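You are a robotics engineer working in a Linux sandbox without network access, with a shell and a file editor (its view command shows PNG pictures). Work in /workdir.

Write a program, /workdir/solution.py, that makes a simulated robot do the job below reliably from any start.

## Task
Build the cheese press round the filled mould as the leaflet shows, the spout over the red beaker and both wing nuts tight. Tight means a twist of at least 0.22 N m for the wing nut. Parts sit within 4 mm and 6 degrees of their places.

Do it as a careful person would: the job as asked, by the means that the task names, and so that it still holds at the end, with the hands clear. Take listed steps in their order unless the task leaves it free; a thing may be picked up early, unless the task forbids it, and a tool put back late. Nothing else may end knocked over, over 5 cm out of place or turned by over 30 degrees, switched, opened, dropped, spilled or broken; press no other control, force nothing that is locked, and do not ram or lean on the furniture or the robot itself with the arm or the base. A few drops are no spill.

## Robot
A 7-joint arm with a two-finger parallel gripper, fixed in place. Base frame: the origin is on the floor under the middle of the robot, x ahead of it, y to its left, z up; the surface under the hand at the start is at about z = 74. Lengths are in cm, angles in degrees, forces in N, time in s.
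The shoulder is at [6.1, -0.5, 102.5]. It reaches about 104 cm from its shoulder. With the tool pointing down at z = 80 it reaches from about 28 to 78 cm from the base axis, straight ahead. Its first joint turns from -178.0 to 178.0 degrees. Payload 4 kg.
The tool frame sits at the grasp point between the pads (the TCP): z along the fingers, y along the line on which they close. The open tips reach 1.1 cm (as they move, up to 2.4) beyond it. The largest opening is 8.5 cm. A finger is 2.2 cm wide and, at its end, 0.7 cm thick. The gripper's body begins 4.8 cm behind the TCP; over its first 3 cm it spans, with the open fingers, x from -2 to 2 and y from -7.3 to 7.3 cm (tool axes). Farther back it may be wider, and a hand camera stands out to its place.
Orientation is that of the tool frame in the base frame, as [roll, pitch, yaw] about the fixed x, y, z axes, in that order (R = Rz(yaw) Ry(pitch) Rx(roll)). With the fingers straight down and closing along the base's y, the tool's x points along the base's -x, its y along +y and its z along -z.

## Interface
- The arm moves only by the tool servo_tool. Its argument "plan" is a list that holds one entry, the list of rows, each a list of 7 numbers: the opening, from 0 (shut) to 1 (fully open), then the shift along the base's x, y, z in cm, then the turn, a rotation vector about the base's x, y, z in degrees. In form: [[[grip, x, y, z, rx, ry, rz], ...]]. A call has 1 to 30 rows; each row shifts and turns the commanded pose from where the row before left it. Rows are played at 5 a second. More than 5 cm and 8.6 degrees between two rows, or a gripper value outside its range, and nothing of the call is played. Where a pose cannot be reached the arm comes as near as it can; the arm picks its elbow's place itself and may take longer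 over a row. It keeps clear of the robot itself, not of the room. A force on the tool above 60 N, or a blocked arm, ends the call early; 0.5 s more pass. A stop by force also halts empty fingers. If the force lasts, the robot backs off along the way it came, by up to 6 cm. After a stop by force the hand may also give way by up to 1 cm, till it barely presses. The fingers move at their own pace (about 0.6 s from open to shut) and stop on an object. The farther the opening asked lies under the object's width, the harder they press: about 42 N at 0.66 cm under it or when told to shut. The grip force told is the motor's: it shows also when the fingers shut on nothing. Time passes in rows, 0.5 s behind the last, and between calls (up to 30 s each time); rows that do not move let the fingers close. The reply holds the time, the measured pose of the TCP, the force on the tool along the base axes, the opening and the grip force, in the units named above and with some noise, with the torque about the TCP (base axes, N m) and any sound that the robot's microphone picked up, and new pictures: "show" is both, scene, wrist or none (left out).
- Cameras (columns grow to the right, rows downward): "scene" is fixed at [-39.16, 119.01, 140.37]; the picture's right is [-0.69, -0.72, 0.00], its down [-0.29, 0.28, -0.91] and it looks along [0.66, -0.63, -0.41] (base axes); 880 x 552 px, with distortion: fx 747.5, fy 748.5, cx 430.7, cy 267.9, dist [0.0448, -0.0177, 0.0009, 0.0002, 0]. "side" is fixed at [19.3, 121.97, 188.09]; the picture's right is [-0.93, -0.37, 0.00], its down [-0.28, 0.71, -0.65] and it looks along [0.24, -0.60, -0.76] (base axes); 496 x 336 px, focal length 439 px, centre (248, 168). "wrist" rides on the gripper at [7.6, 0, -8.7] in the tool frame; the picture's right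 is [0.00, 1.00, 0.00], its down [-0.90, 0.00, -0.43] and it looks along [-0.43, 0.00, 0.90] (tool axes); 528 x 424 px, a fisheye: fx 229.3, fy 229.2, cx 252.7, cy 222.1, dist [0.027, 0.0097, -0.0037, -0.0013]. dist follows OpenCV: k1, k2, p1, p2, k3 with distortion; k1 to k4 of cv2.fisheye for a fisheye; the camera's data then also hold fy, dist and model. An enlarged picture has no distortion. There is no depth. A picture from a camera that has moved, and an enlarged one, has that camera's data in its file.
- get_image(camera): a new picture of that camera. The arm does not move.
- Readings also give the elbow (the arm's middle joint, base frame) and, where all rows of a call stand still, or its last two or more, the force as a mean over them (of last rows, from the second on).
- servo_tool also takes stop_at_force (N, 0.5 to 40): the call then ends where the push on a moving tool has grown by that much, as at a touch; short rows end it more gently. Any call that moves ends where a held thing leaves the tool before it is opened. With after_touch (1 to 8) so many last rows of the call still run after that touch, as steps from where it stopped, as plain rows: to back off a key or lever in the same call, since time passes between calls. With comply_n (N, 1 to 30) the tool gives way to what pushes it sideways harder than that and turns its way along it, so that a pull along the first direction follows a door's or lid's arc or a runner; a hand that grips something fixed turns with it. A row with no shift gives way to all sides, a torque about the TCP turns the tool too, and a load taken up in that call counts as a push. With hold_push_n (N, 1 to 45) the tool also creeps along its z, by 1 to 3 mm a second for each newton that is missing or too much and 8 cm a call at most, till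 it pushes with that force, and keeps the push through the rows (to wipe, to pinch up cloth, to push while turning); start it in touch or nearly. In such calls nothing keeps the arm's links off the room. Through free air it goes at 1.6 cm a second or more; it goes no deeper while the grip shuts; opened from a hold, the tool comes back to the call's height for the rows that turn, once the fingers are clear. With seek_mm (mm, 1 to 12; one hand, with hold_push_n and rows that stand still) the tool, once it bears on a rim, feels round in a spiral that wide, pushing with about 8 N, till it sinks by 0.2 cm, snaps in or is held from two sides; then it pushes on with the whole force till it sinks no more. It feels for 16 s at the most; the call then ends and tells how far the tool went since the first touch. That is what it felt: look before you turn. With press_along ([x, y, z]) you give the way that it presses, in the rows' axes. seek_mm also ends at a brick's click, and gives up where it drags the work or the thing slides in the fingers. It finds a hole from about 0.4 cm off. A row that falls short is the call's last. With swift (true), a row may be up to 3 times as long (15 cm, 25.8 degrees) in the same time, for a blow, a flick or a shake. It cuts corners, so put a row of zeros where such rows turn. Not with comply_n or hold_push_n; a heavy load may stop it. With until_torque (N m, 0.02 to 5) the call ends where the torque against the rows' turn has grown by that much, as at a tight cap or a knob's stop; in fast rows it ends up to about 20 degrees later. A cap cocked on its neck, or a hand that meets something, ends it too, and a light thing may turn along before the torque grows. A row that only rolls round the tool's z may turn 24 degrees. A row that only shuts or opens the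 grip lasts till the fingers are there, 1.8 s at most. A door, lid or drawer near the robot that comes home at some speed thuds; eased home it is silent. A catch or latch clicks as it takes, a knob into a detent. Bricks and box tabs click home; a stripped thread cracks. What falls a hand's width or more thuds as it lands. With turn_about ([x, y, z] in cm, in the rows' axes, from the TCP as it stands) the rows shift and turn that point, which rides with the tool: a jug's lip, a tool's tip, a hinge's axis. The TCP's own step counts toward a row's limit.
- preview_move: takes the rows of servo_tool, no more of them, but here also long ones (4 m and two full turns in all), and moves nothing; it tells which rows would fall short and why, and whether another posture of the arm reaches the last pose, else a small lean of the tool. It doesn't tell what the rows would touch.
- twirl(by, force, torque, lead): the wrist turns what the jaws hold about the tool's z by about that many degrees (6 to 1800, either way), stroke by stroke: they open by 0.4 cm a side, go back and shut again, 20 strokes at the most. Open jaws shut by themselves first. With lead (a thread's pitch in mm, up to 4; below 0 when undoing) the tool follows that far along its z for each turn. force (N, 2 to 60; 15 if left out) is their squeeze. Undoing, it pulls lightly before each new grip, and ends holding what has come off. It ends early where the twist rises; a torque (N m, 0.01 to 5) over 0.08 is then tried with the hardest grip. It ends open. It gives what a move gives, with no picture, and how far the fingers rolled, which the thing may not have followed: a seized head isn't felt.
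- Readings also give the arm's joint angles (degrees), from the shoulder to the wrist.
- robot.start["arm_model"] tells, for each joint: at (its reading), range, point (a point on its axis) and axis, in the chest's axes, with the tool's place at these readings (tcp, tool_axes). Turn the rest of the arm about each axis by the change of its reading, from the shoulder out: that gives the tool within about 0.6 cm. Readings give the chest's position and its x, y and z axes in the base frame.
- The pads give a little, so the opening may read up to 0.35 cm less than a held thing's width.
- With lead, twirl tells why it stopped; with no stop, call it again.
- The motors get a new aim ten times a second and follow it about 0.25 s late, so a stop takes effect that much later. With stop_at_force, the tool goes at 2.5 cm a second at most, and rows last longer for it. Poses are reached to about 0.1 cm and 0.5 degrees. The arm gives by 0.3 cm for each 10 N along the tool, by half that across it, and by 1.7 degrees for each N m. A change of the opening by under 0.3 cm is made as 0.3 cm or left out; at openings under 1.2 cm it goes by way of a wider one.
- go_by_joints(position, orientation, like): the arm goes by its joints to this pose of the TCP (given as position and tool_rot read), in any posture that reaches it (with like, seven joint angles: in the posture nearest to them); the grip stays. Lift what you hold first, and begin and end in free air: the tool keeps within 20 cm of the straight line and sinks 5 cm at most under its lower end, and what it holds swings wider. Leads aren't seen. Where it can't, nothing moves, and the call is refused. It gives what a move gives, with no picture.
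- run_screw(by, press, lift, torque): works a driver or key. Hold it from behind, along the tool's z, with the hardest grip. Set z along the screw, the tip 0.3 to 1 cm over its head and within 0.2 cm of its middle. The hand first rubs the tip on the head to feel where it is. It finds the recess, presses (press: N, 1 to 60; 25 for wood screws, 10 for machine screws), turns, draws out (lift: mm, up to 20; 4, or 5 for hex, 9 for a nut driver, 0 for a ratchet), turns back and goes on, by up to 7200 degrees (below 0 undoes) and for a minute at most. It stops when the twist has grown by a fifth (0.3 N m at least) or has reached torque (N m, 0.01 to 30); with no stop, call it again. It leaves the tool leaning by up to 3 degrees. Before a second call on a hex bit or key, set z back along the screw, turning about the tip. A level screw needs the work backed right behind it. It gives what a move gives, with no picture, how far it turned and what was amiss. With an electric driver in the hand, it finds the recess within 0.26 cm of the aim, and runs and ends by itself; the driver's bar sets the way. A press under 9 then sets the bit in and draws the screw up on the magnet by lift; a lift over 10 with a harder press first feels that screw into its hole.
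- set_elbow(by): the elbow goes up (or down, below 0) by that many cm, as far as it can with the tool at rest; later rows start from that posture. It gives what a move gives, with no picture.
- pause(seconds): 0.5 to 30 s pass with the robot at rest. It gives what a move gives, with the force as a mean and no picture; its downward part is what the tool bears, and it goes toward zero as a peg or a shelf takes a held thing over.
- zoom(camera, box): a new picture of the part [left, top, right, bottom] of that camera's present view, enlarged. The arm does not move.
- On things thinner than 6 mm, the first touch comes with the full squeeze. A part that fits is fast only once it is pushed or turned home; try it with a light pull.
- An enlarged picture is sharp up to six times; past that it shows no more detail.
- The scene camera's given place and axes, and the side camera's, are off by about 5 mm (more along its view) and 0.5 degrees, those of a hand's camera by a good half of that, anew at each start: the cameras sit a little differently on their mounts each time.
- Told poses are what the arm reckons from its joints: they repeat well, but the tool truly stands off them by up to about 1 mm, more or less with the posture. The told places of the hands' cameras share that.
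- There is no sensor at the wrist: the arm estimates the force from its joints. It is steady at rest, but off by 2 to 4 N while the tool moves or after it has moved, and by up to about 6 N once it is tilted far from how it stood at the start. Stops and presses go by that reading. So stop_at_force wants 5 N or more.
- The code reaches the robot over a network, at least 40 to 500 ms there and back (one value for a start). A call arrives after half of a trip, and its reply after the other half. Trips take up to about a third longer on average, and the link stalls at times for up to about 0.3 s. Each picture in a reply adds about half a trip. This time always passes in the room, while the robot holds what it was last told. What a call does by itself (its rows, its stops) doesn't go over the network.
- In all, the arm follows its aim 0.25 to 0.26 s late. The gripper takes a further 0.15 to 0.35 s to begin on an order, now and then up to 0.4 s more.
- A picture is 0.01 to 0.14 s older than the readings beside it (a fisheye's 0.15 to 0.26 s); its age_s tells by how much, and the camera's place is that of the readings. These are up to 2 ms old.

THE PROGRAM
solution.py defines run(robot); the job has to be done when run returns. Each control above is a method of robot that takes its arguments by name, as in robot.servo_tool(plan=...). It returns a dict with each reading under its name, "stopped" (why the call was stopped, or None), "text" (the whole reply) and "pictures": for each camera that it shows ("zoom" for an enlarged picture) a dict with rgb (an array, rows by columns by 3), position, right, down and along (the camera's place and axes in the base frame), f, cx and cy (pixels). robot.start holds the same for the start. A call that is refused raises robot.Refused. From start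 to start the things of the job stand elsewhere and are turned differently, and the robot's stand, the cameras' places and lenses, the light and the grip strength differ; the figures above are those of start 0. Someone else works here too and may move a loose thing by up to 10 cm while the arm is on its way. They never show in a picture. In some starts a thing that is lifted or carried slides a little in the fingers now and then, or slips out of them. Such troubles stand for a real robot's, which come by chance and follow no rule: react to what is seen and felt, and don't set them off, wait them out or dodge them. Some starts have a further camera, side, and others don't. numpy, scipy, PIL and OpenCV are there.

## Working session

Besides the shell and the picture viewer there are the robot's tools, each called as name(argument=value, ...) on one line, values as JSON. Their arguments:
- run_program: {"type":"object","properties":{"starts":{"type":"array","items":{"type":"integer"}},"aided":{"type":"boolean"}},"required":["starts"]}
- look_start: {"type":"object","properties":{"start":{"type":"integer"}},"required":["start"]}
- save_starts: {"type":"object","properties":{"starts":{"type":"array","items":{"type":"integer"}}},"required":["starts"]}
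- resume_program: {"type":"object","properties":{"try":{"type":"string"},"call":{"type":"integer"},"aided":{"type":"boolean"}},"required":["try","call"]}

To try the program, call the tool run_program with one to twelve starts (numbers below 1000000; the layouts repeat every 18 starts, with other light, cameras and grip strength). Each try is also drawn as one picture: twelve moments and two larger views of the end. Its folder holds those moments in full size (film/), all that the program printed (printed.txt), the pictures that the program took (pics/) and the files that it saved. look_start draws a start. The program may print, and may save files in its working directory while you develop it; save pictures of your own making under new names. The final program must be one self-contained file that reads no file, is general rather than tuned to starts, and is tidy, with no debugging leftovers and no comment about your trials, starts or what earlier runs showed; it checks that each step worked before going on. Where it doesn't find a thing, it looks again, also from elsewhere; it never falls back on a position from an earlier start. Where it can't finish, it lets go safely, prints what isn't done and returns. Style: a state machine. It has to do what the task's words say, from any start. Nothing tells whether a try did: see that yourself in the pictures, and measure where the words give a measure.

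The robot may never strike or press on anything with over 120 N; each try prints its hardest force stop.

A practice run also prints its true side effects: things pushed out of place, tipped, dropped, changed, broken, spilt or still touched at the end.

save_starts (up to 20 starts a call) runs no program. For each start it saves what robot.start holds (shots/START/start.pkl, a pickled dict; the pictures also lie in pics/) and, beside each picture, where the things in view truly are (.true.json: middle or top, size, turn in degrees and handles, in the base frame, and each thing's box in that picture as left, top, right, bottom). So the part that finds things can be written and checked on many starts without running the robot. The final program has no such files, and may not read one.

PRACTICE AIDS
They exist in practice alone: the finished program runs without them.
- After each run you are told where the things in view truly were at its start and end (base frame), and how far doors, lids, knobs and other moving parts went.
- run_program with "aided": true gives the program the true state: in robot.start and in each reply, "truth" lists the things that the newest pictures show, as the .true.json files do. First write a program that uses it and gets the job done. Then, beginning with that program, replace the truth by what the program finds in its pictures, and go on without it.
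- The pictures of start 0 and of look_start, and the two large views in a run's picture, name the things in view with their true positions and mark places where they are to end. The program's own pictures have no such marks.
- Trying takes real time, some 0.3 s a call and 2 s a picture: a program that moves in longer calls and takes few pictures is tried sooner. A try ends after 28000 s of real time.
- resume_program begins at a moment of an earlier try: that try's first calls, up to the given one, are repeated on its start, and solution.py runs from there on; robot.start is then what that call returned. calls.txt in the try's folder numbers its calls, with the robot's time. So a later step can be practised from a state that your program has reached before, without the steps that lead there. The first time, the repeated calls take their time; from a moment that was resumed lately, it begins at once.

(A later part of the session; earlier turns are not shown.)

run_program(starts=[38,40,44,45,46,47,31,33,37,39,42,52])

```text
start 38: the program ran to its end; ended at 1331 s after 811 calls; force stops 0; side effects: none; picture: runs/025_start38/film.png
truly, at the start (base frame, cm): cheese press base middle [68.6, 19.6, 85.6], turned -173.0 degrees; whey beaker middle [67.9, 67.8, 75.8], turned 55.0 degrees; whey pan middle [72.5, 50.1, 75.1], turned -64.0 degrees; draining plate middle [48.8, 64.2, 76.1], turned -135.0 degrees; filled cheese mould middle [49.9, 43.3, 77.3], turned -32.0 degrees; cheese follower middle [88.3, -12.4, 75.8], turned 0.0 degrees; pusher block middle [48.1, 6.9, 75.7], turned 90.0 degrees; pressure bar middle [59.8, 0.4, 74.9], turned 0.0 degrees; top bar middle [59.0, -5.5, 74.8], turned -1.0 degrees; gauge rod middle [58.5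, -17.8, 79.4], turned -93.0 degrees; spring cup middle [72.8, -29.2, 74.6], turned 165.0 degrees; press spring middle [41.1, -5.0, 75.8], turned -86.0 degrees; thick washer middle [57.5, -11.6, 74.4], turned -42.0 degrees; spring cup middle [77.2, -12.7, 74.6], turned 158.0 degrees; press spring middle [48.3, -13.3, 75.8], turned -48.0 degrees; thick washer middle [50.2, -21.3, 74.4], turned 138.0 degrees
truly, at the end (base frame, cm): cheese press base middle [68.6, 19.5, 85.6], turned -173.0 degrees; whey beaker middle [67.6, 27.9, 76.7], turned -56.0 degrees; whey pan middle [68.6, 17.5, 79.4], turned -172.0 degrees; draining plate middle [68.8, 15.9, 80.7], turned -174.0 degrees; filled cheese mould middle [68.8, 15.9, 82.6], turned -55.0 degrees; cheese follower middle [68.7, 16.0, 85.3], turned 54.0 degrees; pusher block middle [68.7, 16.0, 86.4], turned 14.0 degrees; pressure bar middle [69.0, 15.9, 89.0], turned 7.0 degrees; top bar middle [68.9, 15.8, 94.6], turned 6.0 degrees; gauge rod middle [69.0, 15.8, 93.0], turned -70.0 degrees; spring cup middle [78.9, 17.0, 90.4], turned 171.0 degrees; press spring middle [59.1, 14.7, 92.0], turned -148.0 degrees; thick washer middle [79.0, 17.0, 95.7], turned 41.0 degrees; spring cup middle [59.1, 14.7, 90.5], turned 135.0 degrees; press spring middle [78.9, 17.1, 91.9], turned 61.0 degrees; thick washer middle [59.1, 14.7, 95.8], turned 115.0 degrees
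The press is built; the wing nuts withstood 0.35 0.51 N m.

start 40: the program ran to its end; ended at 1631 s after 820 calls; force stops 0; side effects: none; picture: runs/025_start40/film.png
truly, at the start (base frame, cm): cheese press base middle [58.7, 24.6, 85.6], turned -88.0 degrees; whey beaker middle [67.4, 71.5, 75.8], turned 54.0 degrees; whey pan middle [68.1, 53.4, 75.1], turned 132.0 degrees; draining plate middle [45.5, 69.3, 76.1], turned 40.0 degrees; filled cheese mould middle [43.1, 49.6, 77.3], turned -87.0 degrees; cheese follower middle [71.8, -17.4, 75.8], turned 171.0 degrees; pusher block middle [40.6, 24.3, 75.7], turned -121.0 degrees; pressure bar middle [56.1, 6.6, 74.9], turned 1.0 degrees; top bar middle [62.2, -1.9, 74.8], turned -4.0 degrees; gauge rod middle [53.4, -14.2, 79.4], turned -77.0 degrees; spring cup middle [38.1, -13.9, 74.6], turned 160.0 degrees; press spring middle [63.7, -8.1, 75.8], turned -50.0 degrees; thick washer middle [48.1, -26.0, 74.4], turned 155.0 degrees; spring cup middle [62.6, -29.1, 74.6], turned -167.0 degrees; press spring middle [41.2, -22.7, 75.8], turned 147.0 degrees; thick washer middle [37.2, 12.1, 74.4], turned 71.0 degrees
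truly, at the end (base frame, cm): cheese press base middle [58.8, 24.5, 85.6], turned -88.0 degrees; whey beaker middle [50.4, 24.2, 76.7], turned -15.0 degrees; whey pan middle [60.9, 24.6, 79.4], turned -87.0 degrees; draining plate middle [62.6, 24.8, 80.7], turned -88.0 degrees; filled cheese mould middle [62.6, 24.9, 82.6], turned -118.0 degrees; cheese follower middle [62.6, 24.9, 85.3], turned -157.0 degrees; pusher block middle [62.6, 24.9, 86.4], turned -57.0 degrees; pressure bar middle [62.5, 24.7, 89.0], turned 92.0 degrees; top bar middle [62.5, 24.8, 94.5], turned 92.0 degrees; gauge rod middle [62.5, 24.8, 93.0], turned -42.0 degrees; spring cup middle [63.0, 14.7, 90.5], turned -61.0 degrees; press spring middle [62.1, 34.7, 91.9], turned 34.0 degrees; thick washer middle [62.1, 34.6, 95.7], turned -82.0 degrees; spring cup middle [62.1, 34.6, 90.4], turned -150.0 degrees; press spring middle [62.9, 14.7, 92.0], turned -86.0 degrees; thick washer middle [62.9, 14.7, 95.8], turned 162.0 degrees
The press is built; the wing nuts withstood 0.39 0.41 N m.

start 44: the program ran to its end; ended at 1302 s after 797 calls; force stops 0; side effects: none; picture: runs/025_start44/film.png
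truly, at the start (base frame, cm): cheese press base middle [45.6, 29.1, 85.6], turned -88.0 degrees; whey beaker middle [48.5, 65.6, 75.8], turned 70.0 degrees; whey pan middle [49.6, 52.6, 75.1], turned -85.0 degrees; draining plate middle [43.5, 80.9, 76.1], turned -31.0 degrees; filled cheese mould middle [31.3, 51.5, 77.3], turned 89.0 degrees; cheese follower middle [63.4, -11.2, 75.8], turned 104.0 degrees; pusher block middle [27.8, 61.9, 75.7], turned -159.0 degrees; pressure bar middle [46.5, 11.0, 74.9], turned 0.0 degrees; top bar middle [70.7, 12.1, 74.8], turned 96.0 degrees; gauge rod middle [44.0, -3.2, 79.4], turned -67.0 degrees; spring cup middle [54.9, -1.7, 74.6], turned 24.0 degrees; press spring middle [25.8, -5.5, 75.8], turned 62.0 degrees; thick washer middle [43.2, -19.5, 74.4], turned 48.0 degrees; spring cup middle [30.5, -13.6, 74.6], turned 160.0 degrees; press spring middle [31.1, -6.8, 75.8], turned -42.0 degrees; thick washer middle [26.0, -20.6, 74.4], turned 20.0 degrees
truly, at the end (base frame, cm): cheese press base middle [45.7, 29.1, 85.6], turned -88.0 degrees; whey beaker middle [37.3, 28.9, 76.7], turned -7.0 degrees; whey pan middle [47.7, 29.3, 79.4], turned -88.0 degrees; draining plate middle [49.5, 29.3, 80.7], turned -88.0 degrees; filled cheese mould middle [49.6, 29.4, 82.6], turned 62.0 degrees; cheese follower middle [49.6, 29.4, 85.3], turned 150.0 degrees; pusher block middle [49.6, 29.4, 86.4], turned 125.0 degrees; pressure bar middle [49.4, 29.2, 89.0], turned 92.0 degrees; top bar middle [49.4, 29.2, 94.6], turned 92.0 degrees; gauge rod middle [49.4, 29.2, 93.0], turned 17.0 degrees; spring cup middle [49.2, 39.2, 90.4], turned 9.0 degrees; press spring middle [49.6, 19.2, 92.0], turned 100.0 degrees; thick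 washer middle [49.1, 39.2, 95.7], turned -158.0 degrees; spring cup middle [49.6, 19.2, 90.5], turned -48.0 degrees; press spring middle [49.2, 39.2, 91.9], turned -81.0 degrees; thick washer middle [49.6, 19.2, 95.8], turned -171.0 degrees
The press is built; the wing nuts withstood 0.58 0.66 N m.

start 45: the program ran to its end; ended at 1558 s after 1031 calls; force stops 0; side effects: none; picture: runs/025_start45/film.png
truly, at the start (base frame, cm): cheese press base middle [69.0, 14.1, 85.6], turned -88.0 degrees; whey beaker middle [66.0, 63.9, 75.8], turned -77.0 degrees; whey pan middle [71.2, 43.1, 75.1], turned -88.0 degrees; draining plate middle [48.1, 53.8, 76.1], turned -122.0 degrees; filled cheese mould middle [50.4, 35.4, 77.3], turned -83.0 degrees; cheese follower middle [92.4, -22.3, 75.8], turned 104.0 degrees; pusher block middle [48.5, 4.7, 75.7], turned 150.0 degrees; pressure bar middle [61.3, -4.7, 74.9], turned 3.0 degrees; top bar middle [66.5, -11.4, 74.8], turned 1.0 degrees; gauge rod middle [68.1, -20.6, 79.4], turned -118.0 degrees; spring cup middle [74.0, -34.3, 74.6], turned -48.0 degrees; press spring middle [49.1, -18.0, 75.8], turned -18.0 degrees; thick washer middle [50.4, -12.0, 74.4], turned 97.0 degrees; spring cup middle [65.4, -29.2, 74.6], turned -23.0 degrees; press spring middle [51.4, -27.7, 75.8], turned -177.0 degrees; thick washer middle [55.7, -26.4, 74.4], turned -126.0 degrees
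truly, at the end (base frame, cm): cheese press base middle [69.0, 14.1, 85.6], turned -88.0 degrees; whey beaker middle [60.6, 13.9, 76.7], turned -136.0 degrees; whey pan middle [71.0, 14.2, 79.4], turned -87.0 degrees; draining plate middle [72.9, 14.4, 80.8], turned 92.0 degrees; filled cheese mould middle [72.9, 14.4, 82.7], turned -95.0 degrees; cheese follower middle [73.0, 14.5, 85.4], turned 104.0 degrees; pusher block middle [72.9, 14.5, 86.5], turned 81.0 degrees; pressure bar middle [72.8, 14.3, 89.1], turned 91.0 degrees; top bar middle [72.8, 14.3, 94.7], turned 92.0 degrees; gauge rod middle [68.1, -20.6, 79.4], turned -118.0 degrees; spring cup middle [72.5, 24.2, 90.6], turned -18.0 degrees; press spring middle [73.1, 4.3, 92.1], turned 81.0 degrees; thick washer middle [73.0, 4.3, 95.9], turned -176.0 degrees; spring cup middle [73.0, 4.3, 90.6], turned -35.0 degrees; press spring middle [72.5, 24.2, 92.1], turned 174.0 degrees; thick washer middle [72.5, 24.3, 95.9], turned -133.0 degrees
Not done: wing nut, wing nut, gauge rod - the last trouble: found no way to carry the wing nut

start 46: the program ran to its end; ended at 1329 s after 684 calls; force stops 0; side effects: none; picture: runs/025_start46/film.png
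truly, at the start (base frame, cm): cheese press base middle [60.9, 18.6, 85.6], turned -87.0 degrees; whey beaker middle [67.9, 68.3, 75.8], turned 75.0 degrees; whey pan middle [66.9, 50.3, 75.1], turned -101.0 degrees; draining plate middle [45.2, 63.6, 76.1], turned -164.0 degrees; filled cheese mould middle [46.4, 42.6, 77.3], turned -78.0 degrees; cheese follower middle [79.5, -17.8, 75.8], turned -128.0 degrees; pusher block middle [42.0, 29.1, 75.7], turned -88.0 degrees; pressure bar middle [63.1, 0.2, 74.9], turned 1.0 degrees; top bar middle [61.5, -6.5, 74.8], turned 0.0 degrees; gauge rod middle [65.6, -16.5, 79.4], turned -81.0 degrees; spring cup middle [79.3, -2.6, 74.6], turned -115.0 degrees; press spring middle [59.3, -33.8, 75.8], turned -125.0 degrees; thick washer middle [43.8, 4.4, 74.4], turned 118.0 degrees; spring cup middle [67.0, -25.3, 74.6], turned 66.0 degrees; press spring middle [55.3, -25.3, 75.8], turned -164.0 degrees; thick washer middle [46.9, -13.3, 74.4], turned -77.0 degrees
truly, at the end (base frame, cm): cheese press base middle [61.0, 18.6, 85.6], turned -87.0 degrees; whey beaker middle [52.6, 18.2, 76.7], turned 2.0 degrees; whey pan middle [63.0, 18.7, 79.4], turned -87.0 degrees; draining plate middle [64.6, 18.9, 80.7], turned 93.0 degrees; filled cheese mould middle [64.6, 18.9, 82.6], turned -90.0 degrees; cheese follower middle [64.6, 18.9, 85.3], turned -95.0 degrees; pusher block middle [64.6, 19.0, 86.4], turned -116.0 degrees; pressure bar middle [64.7, 18.7, 89.0], turned 93.0 degrees; top bar middle [64.7, 18.7, 94.5], turned 92.0 degrees; gauge rod middle [64.8, 18.8, 93.0], turned -43.0 degrees; spring cup middle [64.3, 28.7, 90.4], turned -52.0 degrees; press spring middle [64.3, 28.7, 91.9], turned -15.0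 degrees; thick washer middle [65.1, 8.7, 95.8], turned -156.0 degrees; spring cup middle [65.2, 8.8, 90.5], turned 113.0 degrees; press spring middle [65.1, 8.8, 92.0], turned -79.0 degrees; thick washer middle [64.2, 28.7, 95.7], turned -114.0 degrees
The press is built; the wing nuts withstood 0.45 0.61 N m.

start 47: the program ran to its end; ended at 1535 s after 1102 calls; force stops 0; side effects: none; picture: runs/025_start47/film.png
truly, at the start (base frame, cm): cheese press base middle [66.7, 25.0, 85.6], turned -86.0 degrees; whey beaker middle [79.8, 66.2, 75.8], turned 20.0 degrees; whey pan middle [71.3, 50.6, 75.1], turned -86.0 degrees; draining plate middle [60.1, 73.7, 76.1], turned -100.0 degrees; filled cheese mould middle [53.1, 48.3, 77.3], turned 36.0 degrees; cheese follower middle [82.7, -18.3, 75.8], turned 154.0 degrees; pusher block middle [48.2, 35.6, 75.7], turned -26.0 degrees; pressure bar middle [73.9, 5.7, 74.9], turned -1.0 degrees; top bar middle [63.0, -1.8, 74.8], turned -3.0 degrees; gauge rod middle [53.2, -9.0, 79.4], turned -100.0 degrees; spring cup middle [48.8, 12.7, 74.6], turned 80.0 degrees; press spring middle [72.5, -25.6, 75.8], turned -163.0 degrees; thick washer middle [69.2, -11.3, 74.4], turned 139.0 degrees; spring cup middle [64.3, -21.5, 74.6], turned -59.0 degrees; press spring middle [55.3, 4.8, 75.8], turned 156.0 degrees; thick washer middle [78.6, -8.0, 74.4], turned -62.0 degrees
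truly, at the end (base frame, cm): cheese press base middle [66.7, 25.0, 85.6], turned -86.0 degrees; whey beaker middle [58.2, 24.5, 76.7], turned -22.0 degrees; whey pan middle [68.7, 25.2, 79.4], turned -86.0 degrees; draining plate middle [70.6, 25.4, 80.8], turned 94.0 degrees; filled cheese mould middle [70.6, 25.5, 82.7], turned 27.0 degrees; cheese follower middle [70.6, 25.5, 85.4], turned -171.0 degrees; pusher block middle [70.6, 25.5, 86.5], turned -67.0 degrees; pressure bar middle [70.4, 25.3, 89.1], turned 94.0 degrees; top bar middle [70.4, 25.2, 94.7], turned 94.0 degrees; gauge rod middle [53.2, -9.0, 79.4], turned -100.0 degrees; spring cup middle [71.1, 15.3, 90.6], turned 162.0 degrees; press spring middle [69.7, 35.2, 92.1], turned -125.0 degrees; thick washer middle [71.1, 15.3, 95.9], turned 163.0 degrees; spring cup middle [69.7, 35.2, 90.6], turned 39.0 degrees; press spring middle [71.2, 15.3, 92.1], turned 111.0 degrees; thick washer middle [69.7, 35.3, 95.9], turned 12.0 degrees
Not done: wing nut, gauge rod, tightening a wing nut - the last trouble: the arm was stopped on its way: stopped in row 16: the held thing left the tool; the commanded pose is now the measured one

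start 31: the program ran to its end; ended at 1413 s after 781 calls; force stops 0; side effects: none; picture: runs/025_start31/film.png
truly, at the start (base frame, cm): cheese press base middle [60.6, 14.9, 85.6], turned -92.0 degrees; whey beaker middle [61.5, 57.8, 75.8], turned 20.0 degrees; whey pan middle [62.5, 41.9, 75.1], turned -99.0 degrees; draining plate middle [44.2, 62.9, 76.1], turned -72.0 degrees; filled cheese mould middle [43.2, 45.3, 77.3], turned -110.0 degrees; cheese follower middle [73.7, -32.2, 75.8], turned -170.0 degrees; pusher block middle [41.9, 16.1, 75.7], turned -169.0 degrees; pressure bar middle [58.0, -3.7, 74.9], turned 1.0 degrees; top bar middle [50.1, -12.0, 74.8], turned -5.0 degrees; gauge rod middle [54.2, -21.1, 79.4], turned -93.0 degrees; spring cup middle [39.0, 4.4, 74.6], turned -92.0 degrees; press spring middle [64.2, -23.7, 75.8], turned 165.0 degrees; thick washer middle [39.7, -20.2, 74.4], turned -10.0 degrees; spring cup middle [77.3, -5.0, 74.6], turned -159.0 degrees; press spring middle [54.6, -32.8, 75.8], turned 68.0 degrees; thick washer middle [48.1, -37.5, 74.4], turned 10.0 degrees
truly, at the end (base frame, cm): cheese press base middle [60.7, 14.8, 85.6], turned -91.0 degrees; whey beaker middle [52.3, 15.1, 76.7], turned -45.0 degrees; whey pan middle [62.7, 14.9, 79.4], turned -91.0 degrees; draining plate middle [64.2, 15.0, 80.7], turned 89.0 degrees; filled cheese mould middle [64.2, 15.0, 82.6], turned -141.0 degrees; cheese follower middle [64.1, 15.0, 85.3], turned -123.0 degrees; pusher block middle [64.2, 15.0, 86.4], turned -94.0 degrees; pressure bar middle [64.4, 14.7, 89.0], turned 89.0 degrees; top bar middle [64.4, 14.7, 94.6], turned 89.0 degrees; gauge rod middle [64.5, 14.8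, 93.0], turned -62.0 degrees; spring cup middle [64.1, 4.7, 90.5], turned 162.0 degrees; press spring middle [64.7, 24.7, 92.0], turned -99.0 degrees; thick washer middle [64.2, 4.7, 95.8], turned -68.0 degrees; spring cup middle [64.7, 24.7, 90.5], turned -161.0 degrees; press spring middle [64.0, 4.7, 92.0], turned 158.0 degrees; thick washer middle [64.6, 24.7, 95.8], turned 142.0 degrees
The press is built; the wing nuts withstood 0.35 0.33 N m.

start 33: the program ran to its end; ended at 1428 s after 846 calls; force stops 0; side effects: none; picture: runs/025_start33/film.png
truly, at the start (base frame, cm): cheese press base middle [71.2, 15.2, 85.6], turned -2.0 degrees; whey beaker middle [51.4, 47.1, 75.8], turned 43.0 degrees; whey pan middle [66.9, 41.9, 75.1], turned 93.0 degrees; draining plate middle [55.9, 64.2, 76.1], turned -78.0 degrees; filled cheese mould middle [47.3, 35.1, 77.3], turned 22.0 degrees; cheese follower middle [84.3, -16.5, 75.8], turned 23.0 degrees; pusher block middle [47.5, 21.0, 75.7], turned -92.0 degrees; pressure bar middle [55.4, -1.7, 74.9], turned -1.0 degrees; top bar middle [59.3, -10.2, 74.8], turned 2.0 degrees; gauge rod middle [65.6, -17.9, 79.4], turned -106.0 degrees; spring cup middle [72.8, -25.6, 74.6], turned -47.0 degrees; press spring middle [59.4, -35.1, 75.8], turned 26.0 degrees; thick washer middle [39.6, 7.2, 74.4], turned 105.0 degrees; spring cup middle [43.0, -20.1, 74.6], turned 160.0 degrees; press spring middle [54.2, -19.0, 75.8], turned 82.0 degrees; thick washer middle [54.1, -31.7, 74.4], turned -57.0 degrees
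truly, at the end (base frame, cm): cheese press base middle [71.2, 15.2, 85.6], turned -3.0 degrees; whey beaker middle [70.8, 7.0, 76.7], turned 67.0 degrees; whey pan middle [71.1, 17.3, 79.4], turned -3.0 degrees; draining plate middle [71.2, 19.1, 80.7], turned -3.0 degrees; filled cheese mould middle [71.2, 19.2, 82.6], turned -11.0 degrees; cheese follower middle [71.3, 19.3, 85.3], turned 67.0 degrees; pusher block middle [71.3, 19.3, 86.4], turned -170.0 degrees; pressure bar middle [71.4, 18.9, 89.0], turned -3.0 degrees; top bar middle [71.3, 18.8, 94.6], turned -3.0 degrees; gauge rod middle [71.3, 18.8, 93.0], turned -81.0 degrees; spring cup middle [61.4, 19.3, 90.4], turned -20.0 degrees; press spring middle [61.4, 19.3, 91.9], turned 107.0 degrees; thick washer middle [81.3, 18.4, 95.8], turned -149.0 degrees; spring cup middle [81.3, 18.4, 90.5], turned 145.0 degrees; press spring middle [81.3, 18.5, 92.0], turned 56.0 degrees; thick washer middle [61.4, 19.3, 95.7], turned 35.0 degrees
The press is built; the wing nuts withstood 0.32 0.35 N m.

start 37: the program ran to its end; ended at 1603 s after 958 calls; force stops 0; side effects: none; picture: runs/025_start37/film.png
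truly, at the start (base frame, cm): cheese press base middle [66.2, 19.7, 85.6], turned -86.0 degrees; whey beaker middle [75.2, 62.7, 75.8], turned 137.0 degrees; whey pan middle [72.1, 44.2, 75.1], turned -90.0 degrees; draining plate middle [54.6, 58.5, 76.1], turned 91.0 degrees; filled cheese mould middle [54.7, 41.6, 77.3], turned -3.0 degrees; cheese follower middle [77.2, -15.9, 75.8], turned 76.0 degrees; pusher block middle [45.2, 35.0, 75.7], turned -102.0 degrees; pressure bar middle [61.8, 0.4, 74.9], turned -1.0 degrees; top bar middle [70.0, -6.2, 74.8], turned 0.0 degrees; gauge rod middle [55.5, -13.2, 79.4], turned -59.0 degrees; spring cup middle [66.8, -16.3, 74.6], turned -57.0 degrees; press spring middle [47.1, -8.6, 75.8], turned -31.0 degrees; thick washer middle [48.1, 29.3, 74.4], turned 101.0 degrees; spring cup middle [52.8, -23.0, 74.6], turned -169.0 degrees; press spring middle [65.6, -24.7, 75.8], turned -173.0 degrees; thick washer middle [44.6, -3.9, 74.4], turned 147.0 degrees
truly, at the end (base frame, cm): cheese press base middle [66.3, 19.8, 85.6], turned -86.0 degrees; whey beaker middle [58.0, 19.1, 76.7], turned 58.0 degrees; whey pan middle [70.0, 21.7, 79.4], turned 177.0 degrees; draining plate middle [69.8, 20.1, 80.7], turned -85.0 degrees; filled cheese mould middle [69.9, 20.1, 82.6], turned -10.0 degrees; cheese follower middle [69.9, 20.1, 85.3], turned 110.0 degrees; pusher block middle [69.9, 20.1, 86.4], turned -157.0 degrees; pressure bar middle [70.0, 20.0, 89.0], turned 94.0 degrees; top bar middle [69.9, 20.0, 94.6], turned 94.0 degrees; gauge rod middle [70.0, 20.1, 93.0], turned -60.0 degrees; spring cup middle [69.2, 30.0, 90.4], turned 7.0 degrees; press spring middle [70.7, 10.1, 92.0], turned 72.0 degrees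; thick washer middle [69.2, 30.0, 95.7], turned 17.0 degrees; spring cup middle [70.7, 10.1, 90.5], turned 151.0 degrees; press spring middle [69.2, 30.0, 91.9], turned -148.0 degrees; thick washer middle [70.7, 10.0, 95.8], turned -107.0 degrees
The press is built; the wing nuts withstood 0.50 0.50 N m.

start 39: the program ran to its end; ended at 1201 s after 757 calls; force stops 0; side effects: none; picture: runs/025_start39/film.png
truly, at the start (base frame, cm): cheese press base middle [67.6, 20.1, 85.6], turned -95.0 degrees; whey beaker middle [80.9, 61.6, 75.8], turned 172.0 degrees; whey pan middle [76.4, 46.0, 75.1], turned -108.0 degrees; draining plate middle [52.9, 68.8, 76.1], turned 159.0 degrees; filled cheese mould middle [52.7, 46.1, 77.3], turned 45.0 degrees; cheese follower middle [89.5, -11.4, 75.8], turned 171.0 degrees; pusher block middle [48.3, 22.8, 75.7], turned -7.0 degrees; pressure bar middle [59.8, -0.5, 74.9], turned -4.0 degrees; top bar middle [63.7, -32.0, 74.8], turned 101.0 degrees; gauge rod middle [61.7, -10.7, 79.4], turned -98.0 degrees; spring cup middle [45.1, -8.2, 74.6], turned 144.0 degrees; press spring middle [55.3, -35.3, 75.8], turned -66.0 degrees; thick washer middle [46.3, -17.1, 74.4], turned -51.0 degrees; spring cup middle [53.4, -18.7, 74.6], turned -163.0 degrees; press spring middle [76.6, -8.7, 75.8], turned -125.0 degrees; thick washer middle [75.4, -20.7, 74.4], turned -97.0 degrees
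truly, at the end (base frame, cm): cheese press base middle [67.6, 20.1, 85.6], turned -95.0 degrees; whey beaker middle [59.4, 20.9, 76.7], turned 93.0 degrees; whey pan middle [69.6, 20.1, 79.4], turned -94.0 degrees; draining plate middle [71.5, 20.0, 80.8], turned 84.0 degrees; filled cheese mould middle [71.6, 20.0, 82.7], turned 29.0 degrees; cheese follower middle [71.5, 19.9, 85.4], turned -180.0 degrees; pusher block middle [71.5, 19.9, 86.5], turned 30.0 degrees; pressure bar middle [71.3, 19.7, 89.1], turned 85.0 degrees; top bar middle [71.3, 19.7, 94.7], turned -95.0 degrees; gauge rod middle [61.7, -10.7, 79.4], turned -98.0 degrees; spring cup middle [70.4, 9.8, 90.6], turned 85.0 degrees; press spring middle [70.4, 9.9, 92.1], turned 31.0 degrees; thick washer middle [46.3, -17.1, 74.4], turned -51.0 degrees; spring cup middle [72.2, 29.7, 90.6], turned -41.0 degrees; press spring middle [72.3, 29.8, 92.1], turned -113.0 degrees; thick washer middle [76.2, -23.0, 74.4], turned -68.0 degrees
Not done: washer, washer, wing nut, wing nut, gauge rod - the last trouble: the arm was stopped on its way: out of reach

start 42: the program ran to its end; ended at 1463 s after 799 calls; force stops 0; side effects: none; picture: runs/025_start42/film.png
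truly, at the start (base frame, cm): cheese press base middle [66.1, 16.3, 85.6], turned -94.0 degrees; whey beaker middle [82.7, 42.5, 75.8], turned -156.0 degrees; whey pan middle [68.6, 40.9, 75.1], turned -90.0 degrees; draining plate middle [59.7, 59.5, 76.1], turned -166.0 degrees; filled cheese mould middle [52.2, 39.1, 77.3], turned 101.0 degrees; cheese follower middle [79.4, -29.5, 75.8], turned 33.0 degrees; pusher block middle [46.2, 15.1, 75.7], turned -79.0 degrees; pressure bar middle [63.8, -4.6, 74.9], turned 5.0 degrees; top bar middle [64.2, -12.7, 74.8], turned -3.0 degrees; gauge rod middle [64.2, -22.6, 79.4], turned -98.0 degrees; spring cup middle [64.3, -35.1, 74.6], turned -134.0 degrees; press spring middle [57.1, -24.5, 75.8], turned 147.0 degrees; thick washer middle [70.3, -19.3, 74.4], turned -136.0 degrees; spring cup middle [57.5, -37.2, 74.6], turned 157.0 degrees; press spring middle [45.3, -16.8, 75.8], turned 138.0 degrees; thick washer middle [52.1, -26.9, 74.4], turned 119.0 degrees
truly, at the end (base frame, cm): cheese press base middle [66.2, 16.3, 85.6], turned -94.0 degrees; whey beaker middle [57.8, 16.8, 76.7], turned 153.0 degrees; whey pan middle [68.2, 16.3, 79.4], turned -93.0 degrees; draining plate middle [69.9, 16.2, 80.7], turned 87.0 degrees; filled cheese mould middle [69.9, 16.1, 82.6], turned 83.0 degrees; cheese follower middle [69.8, 16.1, 85.3], turned 74.0 degrees; pusher block middle [69.8, 16.1, 86.4], turned -79.0 degrees; pressure bar middle [69.9, 16.1, 89.0], turned 87.0 degrees; top bar middle [69.8, 16.1, 94.6], turned 86.0 degrees; gauge rod middle [69.8, 16.2, 93.0], turned -64.0 degrees; spring cup middle [70.5, 26.0, 90.4], turned -78.0 degrees; press spring middle [70.5, 25.9, 91.9], turned 152.0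 degrees; thick washer middle [69.2, 6.1, 95.8], turned -100.0 degrees; spring cup middle [69.3, 6.1, 90.5], turned -116.0 degrees; press spring middle [69.2, 6.1, 92.0], turned 87.0 degrees; thick washer middle [70.4, 26.0, 95.7], turned -129.0 degrees
The press is built; the wing nuts withstood 0.35 0.45 N m.

start 52: the program ran to its end; ended at 1452 s after 889 calls; force stops 0; side effects: none; picture: runs/025_start52/film.png
truly, at the start (base frame, cm): cheese press base middle [60.8, 20.0, 85.6], turned -90.0 degrees; whey beaker middle [80.7, 14.0, 75.8], turned 154.0 degrees; whey pan middle [68.4, 43.9, 75.1], turned -96.0 degrees; draining plate middle [51.9, 68.1, 76.1], turned 179.0 degrees; filled cheese mould middle [45.0, 43.9, 77.3], turned -13.0 degrees; cheese follower middle [62.4, -28.8, 75.8], turned 30.0 degrees; pusher block middle [43.3, 20.3, 75.7], turned -54.0 degrees; pressure bar middle [57.1, 0.1, 74.9], turned -3.0 degrees; top bar middle [61.5, -6.5, 74.8], turned 0.0 degrees; gauge rod middle [48.6, -13.6, 79.4], turned -103.0 degrees; spring cup middle [73.6, -15.0, 74.6], turned -10.0 degrees; press spring middle [40.5, -3.4, 75.8], turned 43.0 degrees; thick washer middle [55.0, -16.3, 74.4], turned 164.0 degrees; spring cup middle [43.4, -26.6, 74.6], turned 167.0 degrees; press spring middle [63.4, -14.1, 75.8], turned 63.0 degrees; thick washer middle [46.3, -31.8, 74.4], turned -124.0 degrees
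truly, at the end (base frame, cm): cheese press base middle [60.9, 20.0, 85.6], turned -90.0 degrees; whey beaker middle [52.6, 20.0, 76.7], turned 123.0 degrees; whey pan middle [63.0, 20.0, 79.4], turned -91.0 degrees; draining plate middle [64.8, 20.0, 80.7], turned 90.0 degrees; filled cheese mould middle [64.9, 20.0, 82.6], turned -41.0 degrees; cheese follower middle [64.9, 20.0, 85.3], turned 45.0 degrees; pusher block middle [64.9, 20.0, 86.4], turned -71.0 degrees; pressure bar middle [64.7, 19.9, 89.0], turned 90.0 degrees; top bar middle [64.6, 20.0, 94.6], turned 90.0 degrees; gauge rod middle [64.6, 20.0, 93.0], turned -61.0 degrees; spring cup middle [64.6, 29.9, 90.4], turned 66.0 degrees; press spring middle [64.6, 10.0, 92.0], turned -27.0 degrees; thick washer middle [64.6, 9.9, 95.8], turned 174.0 degrees; spring cup middle [64.6, 10.0, 90.5], turned -72.0 degrees; press spring middle [64.6, 29.9, 91.9], turned 156.0 degrees; thick washer middle [64.6, 30.0, 95.7], turned 27.0 degrees
The press is built; the wing nuts withstood 0.32 0.34 N m.
```

```bash
cd /workdir
for s in 38 40 44 46 31 33 37 42 52; do echo "--- $s"; grep -a -E "\] (K|RECHECK)" runs/025_start$s/log.txt | sed -E 's/^\[[0-9]+\] //; s/ F[0-9]+ w[0-9.]+ N[0-9]+//2g; s/lean /l/; s/slope /s/' | cut -c1-170 | tr '\n' ';'; echo; done
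```

```text
--- 38
K near l0 s0 z 21.964 | 0.59 F2 w4.43 N26 L2.5 True;K far l34 s0 z 22.095 | 0.53 F1 w4.47 N27 L3.1 True;RECHECK;K far l29 s-8 z 22.095 | 0.21 F4 w4.47 N28 L4.9 | 0.35 L5.2 True;K near l0 s0 z 21.967 | 0.51 F1 w4.47 N27 L3.9 True;
--- 40
K near l0 s0 z 22.218 | 0.47 F1 w4.49 N20 L5.6 True;K far l8 s0 z 22.119 | 0.51 F3 w4.49 N21 L4.3 True;RECHECK;K near l0 s0 z 22.225 | 0.31 F0 w4.49 N20 L5.4 | 0.41 L5.1 True;K far l8 s0 z 22.123 | 0.17 F2 w4.49 N21 L4.6 | 0.39 L4.8 True;
--- 44
K far l0 s0 z 22.136 | 0.02 F3 w4.49 N35 L-1.0 | 0.16 L0.3 | 0.07 L-0.3 | 0.61 L4.6 True;K near l0 s0 z 22.208 | 0.82 F1 w4.49 N44 L4.2 True;K far l0 s0 z 22.124 | 0.65 F1 w4.49 N35 L4.5 True;RECHECK;K near l0 s0 z 22.202 | 0.66 F2 w4.49 N38 L5.4 True;K far l0 s0 z 22.139 | 0.58 F2 w4.49 N35 L4.8 True;
--- 46
K near l0 s0 z 22.230 | 0.68 F2 w4.49 N40 L3.0 True;K far l8 s0 z 22.108 | 0.51 F2 w4.49 N33 L1.7 True;RECHECK;K near l0 s0 z 22.236 | 0.61 F3 w4.49 N35 L5.1 True;K far l8 s0 z 22.117 | 0.45 F3 w4.49 N33 L5.3 True;
--- 31
K far l0 s0 z 22.190 | 0.28 F1 w4.49 N21 L4.3 | 0.32 L4.8 | 0.30 L5.0 | 0.31 L5.0 True;K near l0 s0 z 22.211 | 0.25 F2 w4.49 N21 L4.7 | 0.31 L4.6 | 0.29 L5.9 | 0.20 L3.8 | 0.38 L5.3 True;K far l8 s0 z 22.194 | 0.32 F1 w4.49 N22 L4.9 | 0.29 L4.9 | 0.31 L5.1 True;RECHECK;K near l0 s0 z 22.211 | 0.30 F1 w4.49 N21 L5.5 | 0.28 L5.0 | 0.33 L4.9 True;K far l0 s0 z 22.194 | 0.35 F1 w4.49 N21 L5.3 | 0.35 L4.9 True;
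--- 33
K far l27 s16 z 22.196 | 0.14 F4 w4.47 N19 L0.3 | -0.01 L0.0 | 0.09 L0.4 | 0.18 L3.4 | 0.29 L5.0 | 0.29 L5.0 | 0.23 L5.1 | 0.29 L4.8 True;K near l0 s0 z 22.132 | 0.11 F0 w4.43 N18 L-0.0 | 0.21 L5.1 | 0.27 L4.4 | 0.26 L5.2 | 0.33 L4.8 True;RECHECK;K far l34 s0 z 22.186 | 0.35 F2 w4.47 N18 L4.9 True;K near l0 s0 z 22.155 | 0.22 F1 w4.47 N19 L5.7 | 0.25 L5.6 | 0.32 L4.6 True;
--- 37
K near l0 s0 z 22.220 | 0.29 F3 w4.48 N20 L2.4 | 0.25 L5.5 | 0.41 L4.5 True;K far l16 s0 z 22.116 | 0.01 F1 w4.48 N21 L0.1 | -0.09 L0.4 | 0.27 L1.1 | 0.26 L5.0 | 0.25 L5.0 | 0.29 L5.0 True;RECHECK;K near l0 s0 z 22.224 | 0.26 F2 w4.48 N20 L5.5 | 0.50 L4.9 True;K far l16 s0 z 22.110 | 0.29 F0 w4.48 N20 L5.2 | 0.20 L4.9 | 0.16 L5.0 | 0.25 L5.6 | 0.50 L4.4 True;
--- 42
K near l0 s0 z 22.208 | 0.39 F1 w4.45 N23 L1.0 True;K far l16 s0 z 22.105 | 0.05 F1 w4.48 N25 L0.6 | 0.06 L0.4 | 0.06 L0.1 | 0.07 L-0.0 | 0.35 L2.6 | 0.53 L5.1 True;RECHECK;K near l0 s0 z 22.207 | 0.45 F6 w4.48 N24 L5.1 True;K far l22 s0 z 22.097 | 0.29 F1 w4.48 N23 L5.2 | 0.35 L5.1 True;
--- 52
K near l0 s0 z 22.222 | 0.05 F0 w4.45 N18 L0.1 | 0.07 L-0.3 | 0.32 L3.2 | 0.32 L4.4 | 0.20 L5.1 | 0.18 L4.9 | 0.15 L5.4 | 0.29 L5.1 True;K far l8 s0 z 22.124 | 0.06 F0 w4.45 N20 L0.0 | 0.09 L0.7 | 0.27 L2.2 | 0.30 L4.6 | 0.40 L4.7 True;RECHECK;K near l0 s0 z 22.214 | 0.31 F3 w4.47 N19 L5.3 | 0.27 L5.3 | 0.34 L4.7 True;K far l8 s0 z 22.125 | 0.32 F1 w4.47 N20 L4.5 | 0.25 L5.3 | 0.32 L4.9 True;
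```

```bash
cd /workdir; for s in 38 40 44 45 46 47 31 33 37 39 42 52; do echo "--- $s"; grep -a -E "^\[[0-9]+\] (==|SETBACK)" runs/025_start$s/log.txt | awk '/==/{p=$0} /SETBACK/{print substr(p,1,46) " || " substr($0,1,100)}' | sed 's/SETBACK //; s/the arm was stopped on its way: //' | head -10; done; grep -a -E " pan" runs/025_start37/log.txt | head -12 | cut -c1-130
```

```text
--- 38
[84] == pan cost 1.8 tilt 26 az 71->-38 [-4.53 || [101] the fingers missed the pan
--- 40
[71] == beaker cost 9.1 tilt 50 az 30->-43 [-0 || [79] the beaker is not where it was
[440] == spring cup cost 0.7 tilt 26 az 15->32 || [481] the spring cup does not go into its place
[918] == wing nut cost 35.6 tilt 50 az 240->-0 || [941] the fingers missed the wing nut
[1047] == nut span 180 tilt 0.0  || [1188] found no free way for the arm
--- 44
[154] == mould cost 0.0 tilt 2 az 76->32 [4.85 || [159] the mould is not where it was
--- 45
[226] == follower cost 1.8 tilt 34 az -14->-13 || [235] the follower is not where it was
[399] == spring cup cost 0.2 tilt 26 az -15->1 || [444] the spring cup does not go into its place
[760] == wing nut cost 2.1 tilt 22 az 120->59  || [806] out of reach
[947] == wing nut cost 2.1 tilt 22 az 120->59  || [991] the wing nut does not meet the tip of its rod
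[947] == wing nut cost 2.1 tilt 22 az 120->59  || [1015] out of reach
[947] == wing nut cost 2.1 tilt 22 az 120->59  || [1121] found no way to carry the wing nut
[947] == wing nut cost 2.1 tilt 22 az 120->59  || [1206] found no way to carry the wing nut
[947] == wing nut cost 2.1 tilt 22 az 120->59  || [1294] found no way to carry the wing nut
[947] == wing nut cost 2.1 tilt 22 az 120->59  || [1381] found no way to carry the wing nut
[947] == wing nut cost 2.1 tilt 22 az 120->59  || [1467] found no way to carry the wing nut
--- 46
--- 47
[54] == beaker cost 12.1 tilt 60 az 33->-41 [- || [72] stopped in row 6: the held thing left the tool; the com
[665] == washer cost 0.4 tilt 18 az 15->19 [-0 || [679] the fingers missed the washer
[772] == wing nut cost 2.5 tilt 28 az 60->68 [ || [802] stopped in row 18: the held thing left the tool; the c
[856] == wing nut cost 36.4 tilt 50 az 95->30  || [874] the fingers missed the wing nut
[892] == wing nut cost 38.4 tilt -30 az -74->2 || [910] the fingers missed the wing nut
[958] == wing nut cost 35.7 tilt 50 az -60->-3 || [979] the fingers missed the wing nut
[1033] == wing nut cost 36.5 tilt 50 az -66->- || [1050] the fingers missed the wing nut
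[1185] == wing nut cost 41.6 tilt -30 az -73-> || [1194] out of reach
[1213] == wing nut cost 44.7 tilt 10 az -70->- || [1230] the fingers missed the wing nut
[1277] == wing nut cost 35.6 tilt 50 az 90->-3 || [1286] out of reach
--- 31
--- 33
--- 37
[687] == wing nut cost 38.5 tilt -30 az 171->9 || [712] stopped in row 18: the held thing left the tool; the c
[733] == wing nut cost 1.4 tilt 0 az -5->93 [0 || [752] stopped in row 5: the held thing left the tool; the co
[765] == wing nut cost 48.3 tilt 18 az 213->-9 || [784] the fingers missed the wing nut
[799] == wing nut cost 41.9 tilt -30 az 221->9 || [817] the fingers missed the wing nut
--- 39
[247] == follower cost 0.5 tilt 26 az -14->10  || [256] the follower is not where it was
[312] == follower cost 0.5 tilt 26 az -13->10  || [323] the follower is not where it was
[312] == follower cost 0.5 tilt 26 az -13->10  || [332] out of reach
[680] == spring cost 0.8 tilt 18 az -1->10 [-0 || [687] out of reach
[773] == top bar cost 1.2 tilt 18 az -79->85 [ || [817] the top bar does not go into its place
[838] == washer cost 0.3 tilt 26 az 11->24 [-0 || [855] the fingers missed the washer
[882] == washer cost 0.2 tilt 26 az 10->25 [-0 || [902] the fingers missed the washer
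[930] == washer cost 0.3 tilt 26 az 11->25 [-0 || [940] out of reach
[966] == washer cost 0.3 tilt 18 az -19->25 [- || [985] the fingers missed the washer
[1012] == washer cost 0.3 tilt 18 az -19->25 [ || [1032] the fingers missed the washer
--- 42
[348] == spring cup cost 0.5 tilt 18 az -30->2 || [388] the spring cup does not go into its place
--- 52
[484] == washer cost 1.0 tilt 18 az 15->30 [-0 || [500] the fingers missed the washer
[722] == wing nut cost 35.7 tilt 50 az 240->-0 || [742] the fingers missed the wing nut
[833] == nut span 180 tilt 0.0  || [961] found no free way for the arm
[11]   fit add pan #22 sup 0.78 [73.83 43.96 73.86] yaw 0.45 lean 0.0
[11]   found pan [73.83 43.96 73.86] yaw 0 lean 0 #22
[116] == pan cost 7.1 tilt 10 az -30->244 [-3.75 -5.98  3.29]
[124]   fit approach pan #59 sup 0.73 [73.94 44.15 73.86] yaw 0.74 lean 0.0
[134]   fit measure_held pan #60 sup 0.69 [73.89 44.03 77.74] yaw 0.62 lean 0.4
[134]   fit measure_held pan #60 sup 0.72 [73.91 44.01 77.9 ] yaw 0.74 lean 0.5
[143]   fit measure_held pan #61 sup 0.72 [76.8  16.68 79.81] yaw -85.82 lean 0.2
[143]   fit measure_held pan #61 sup 0.72 [76.81 16.68 79.81] yaw -85.81 lean 0.3
[157]   fit release pan #64 sup 0.67 [69.92 19.87 78.31] yaw -85.83 lean 0.2
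```

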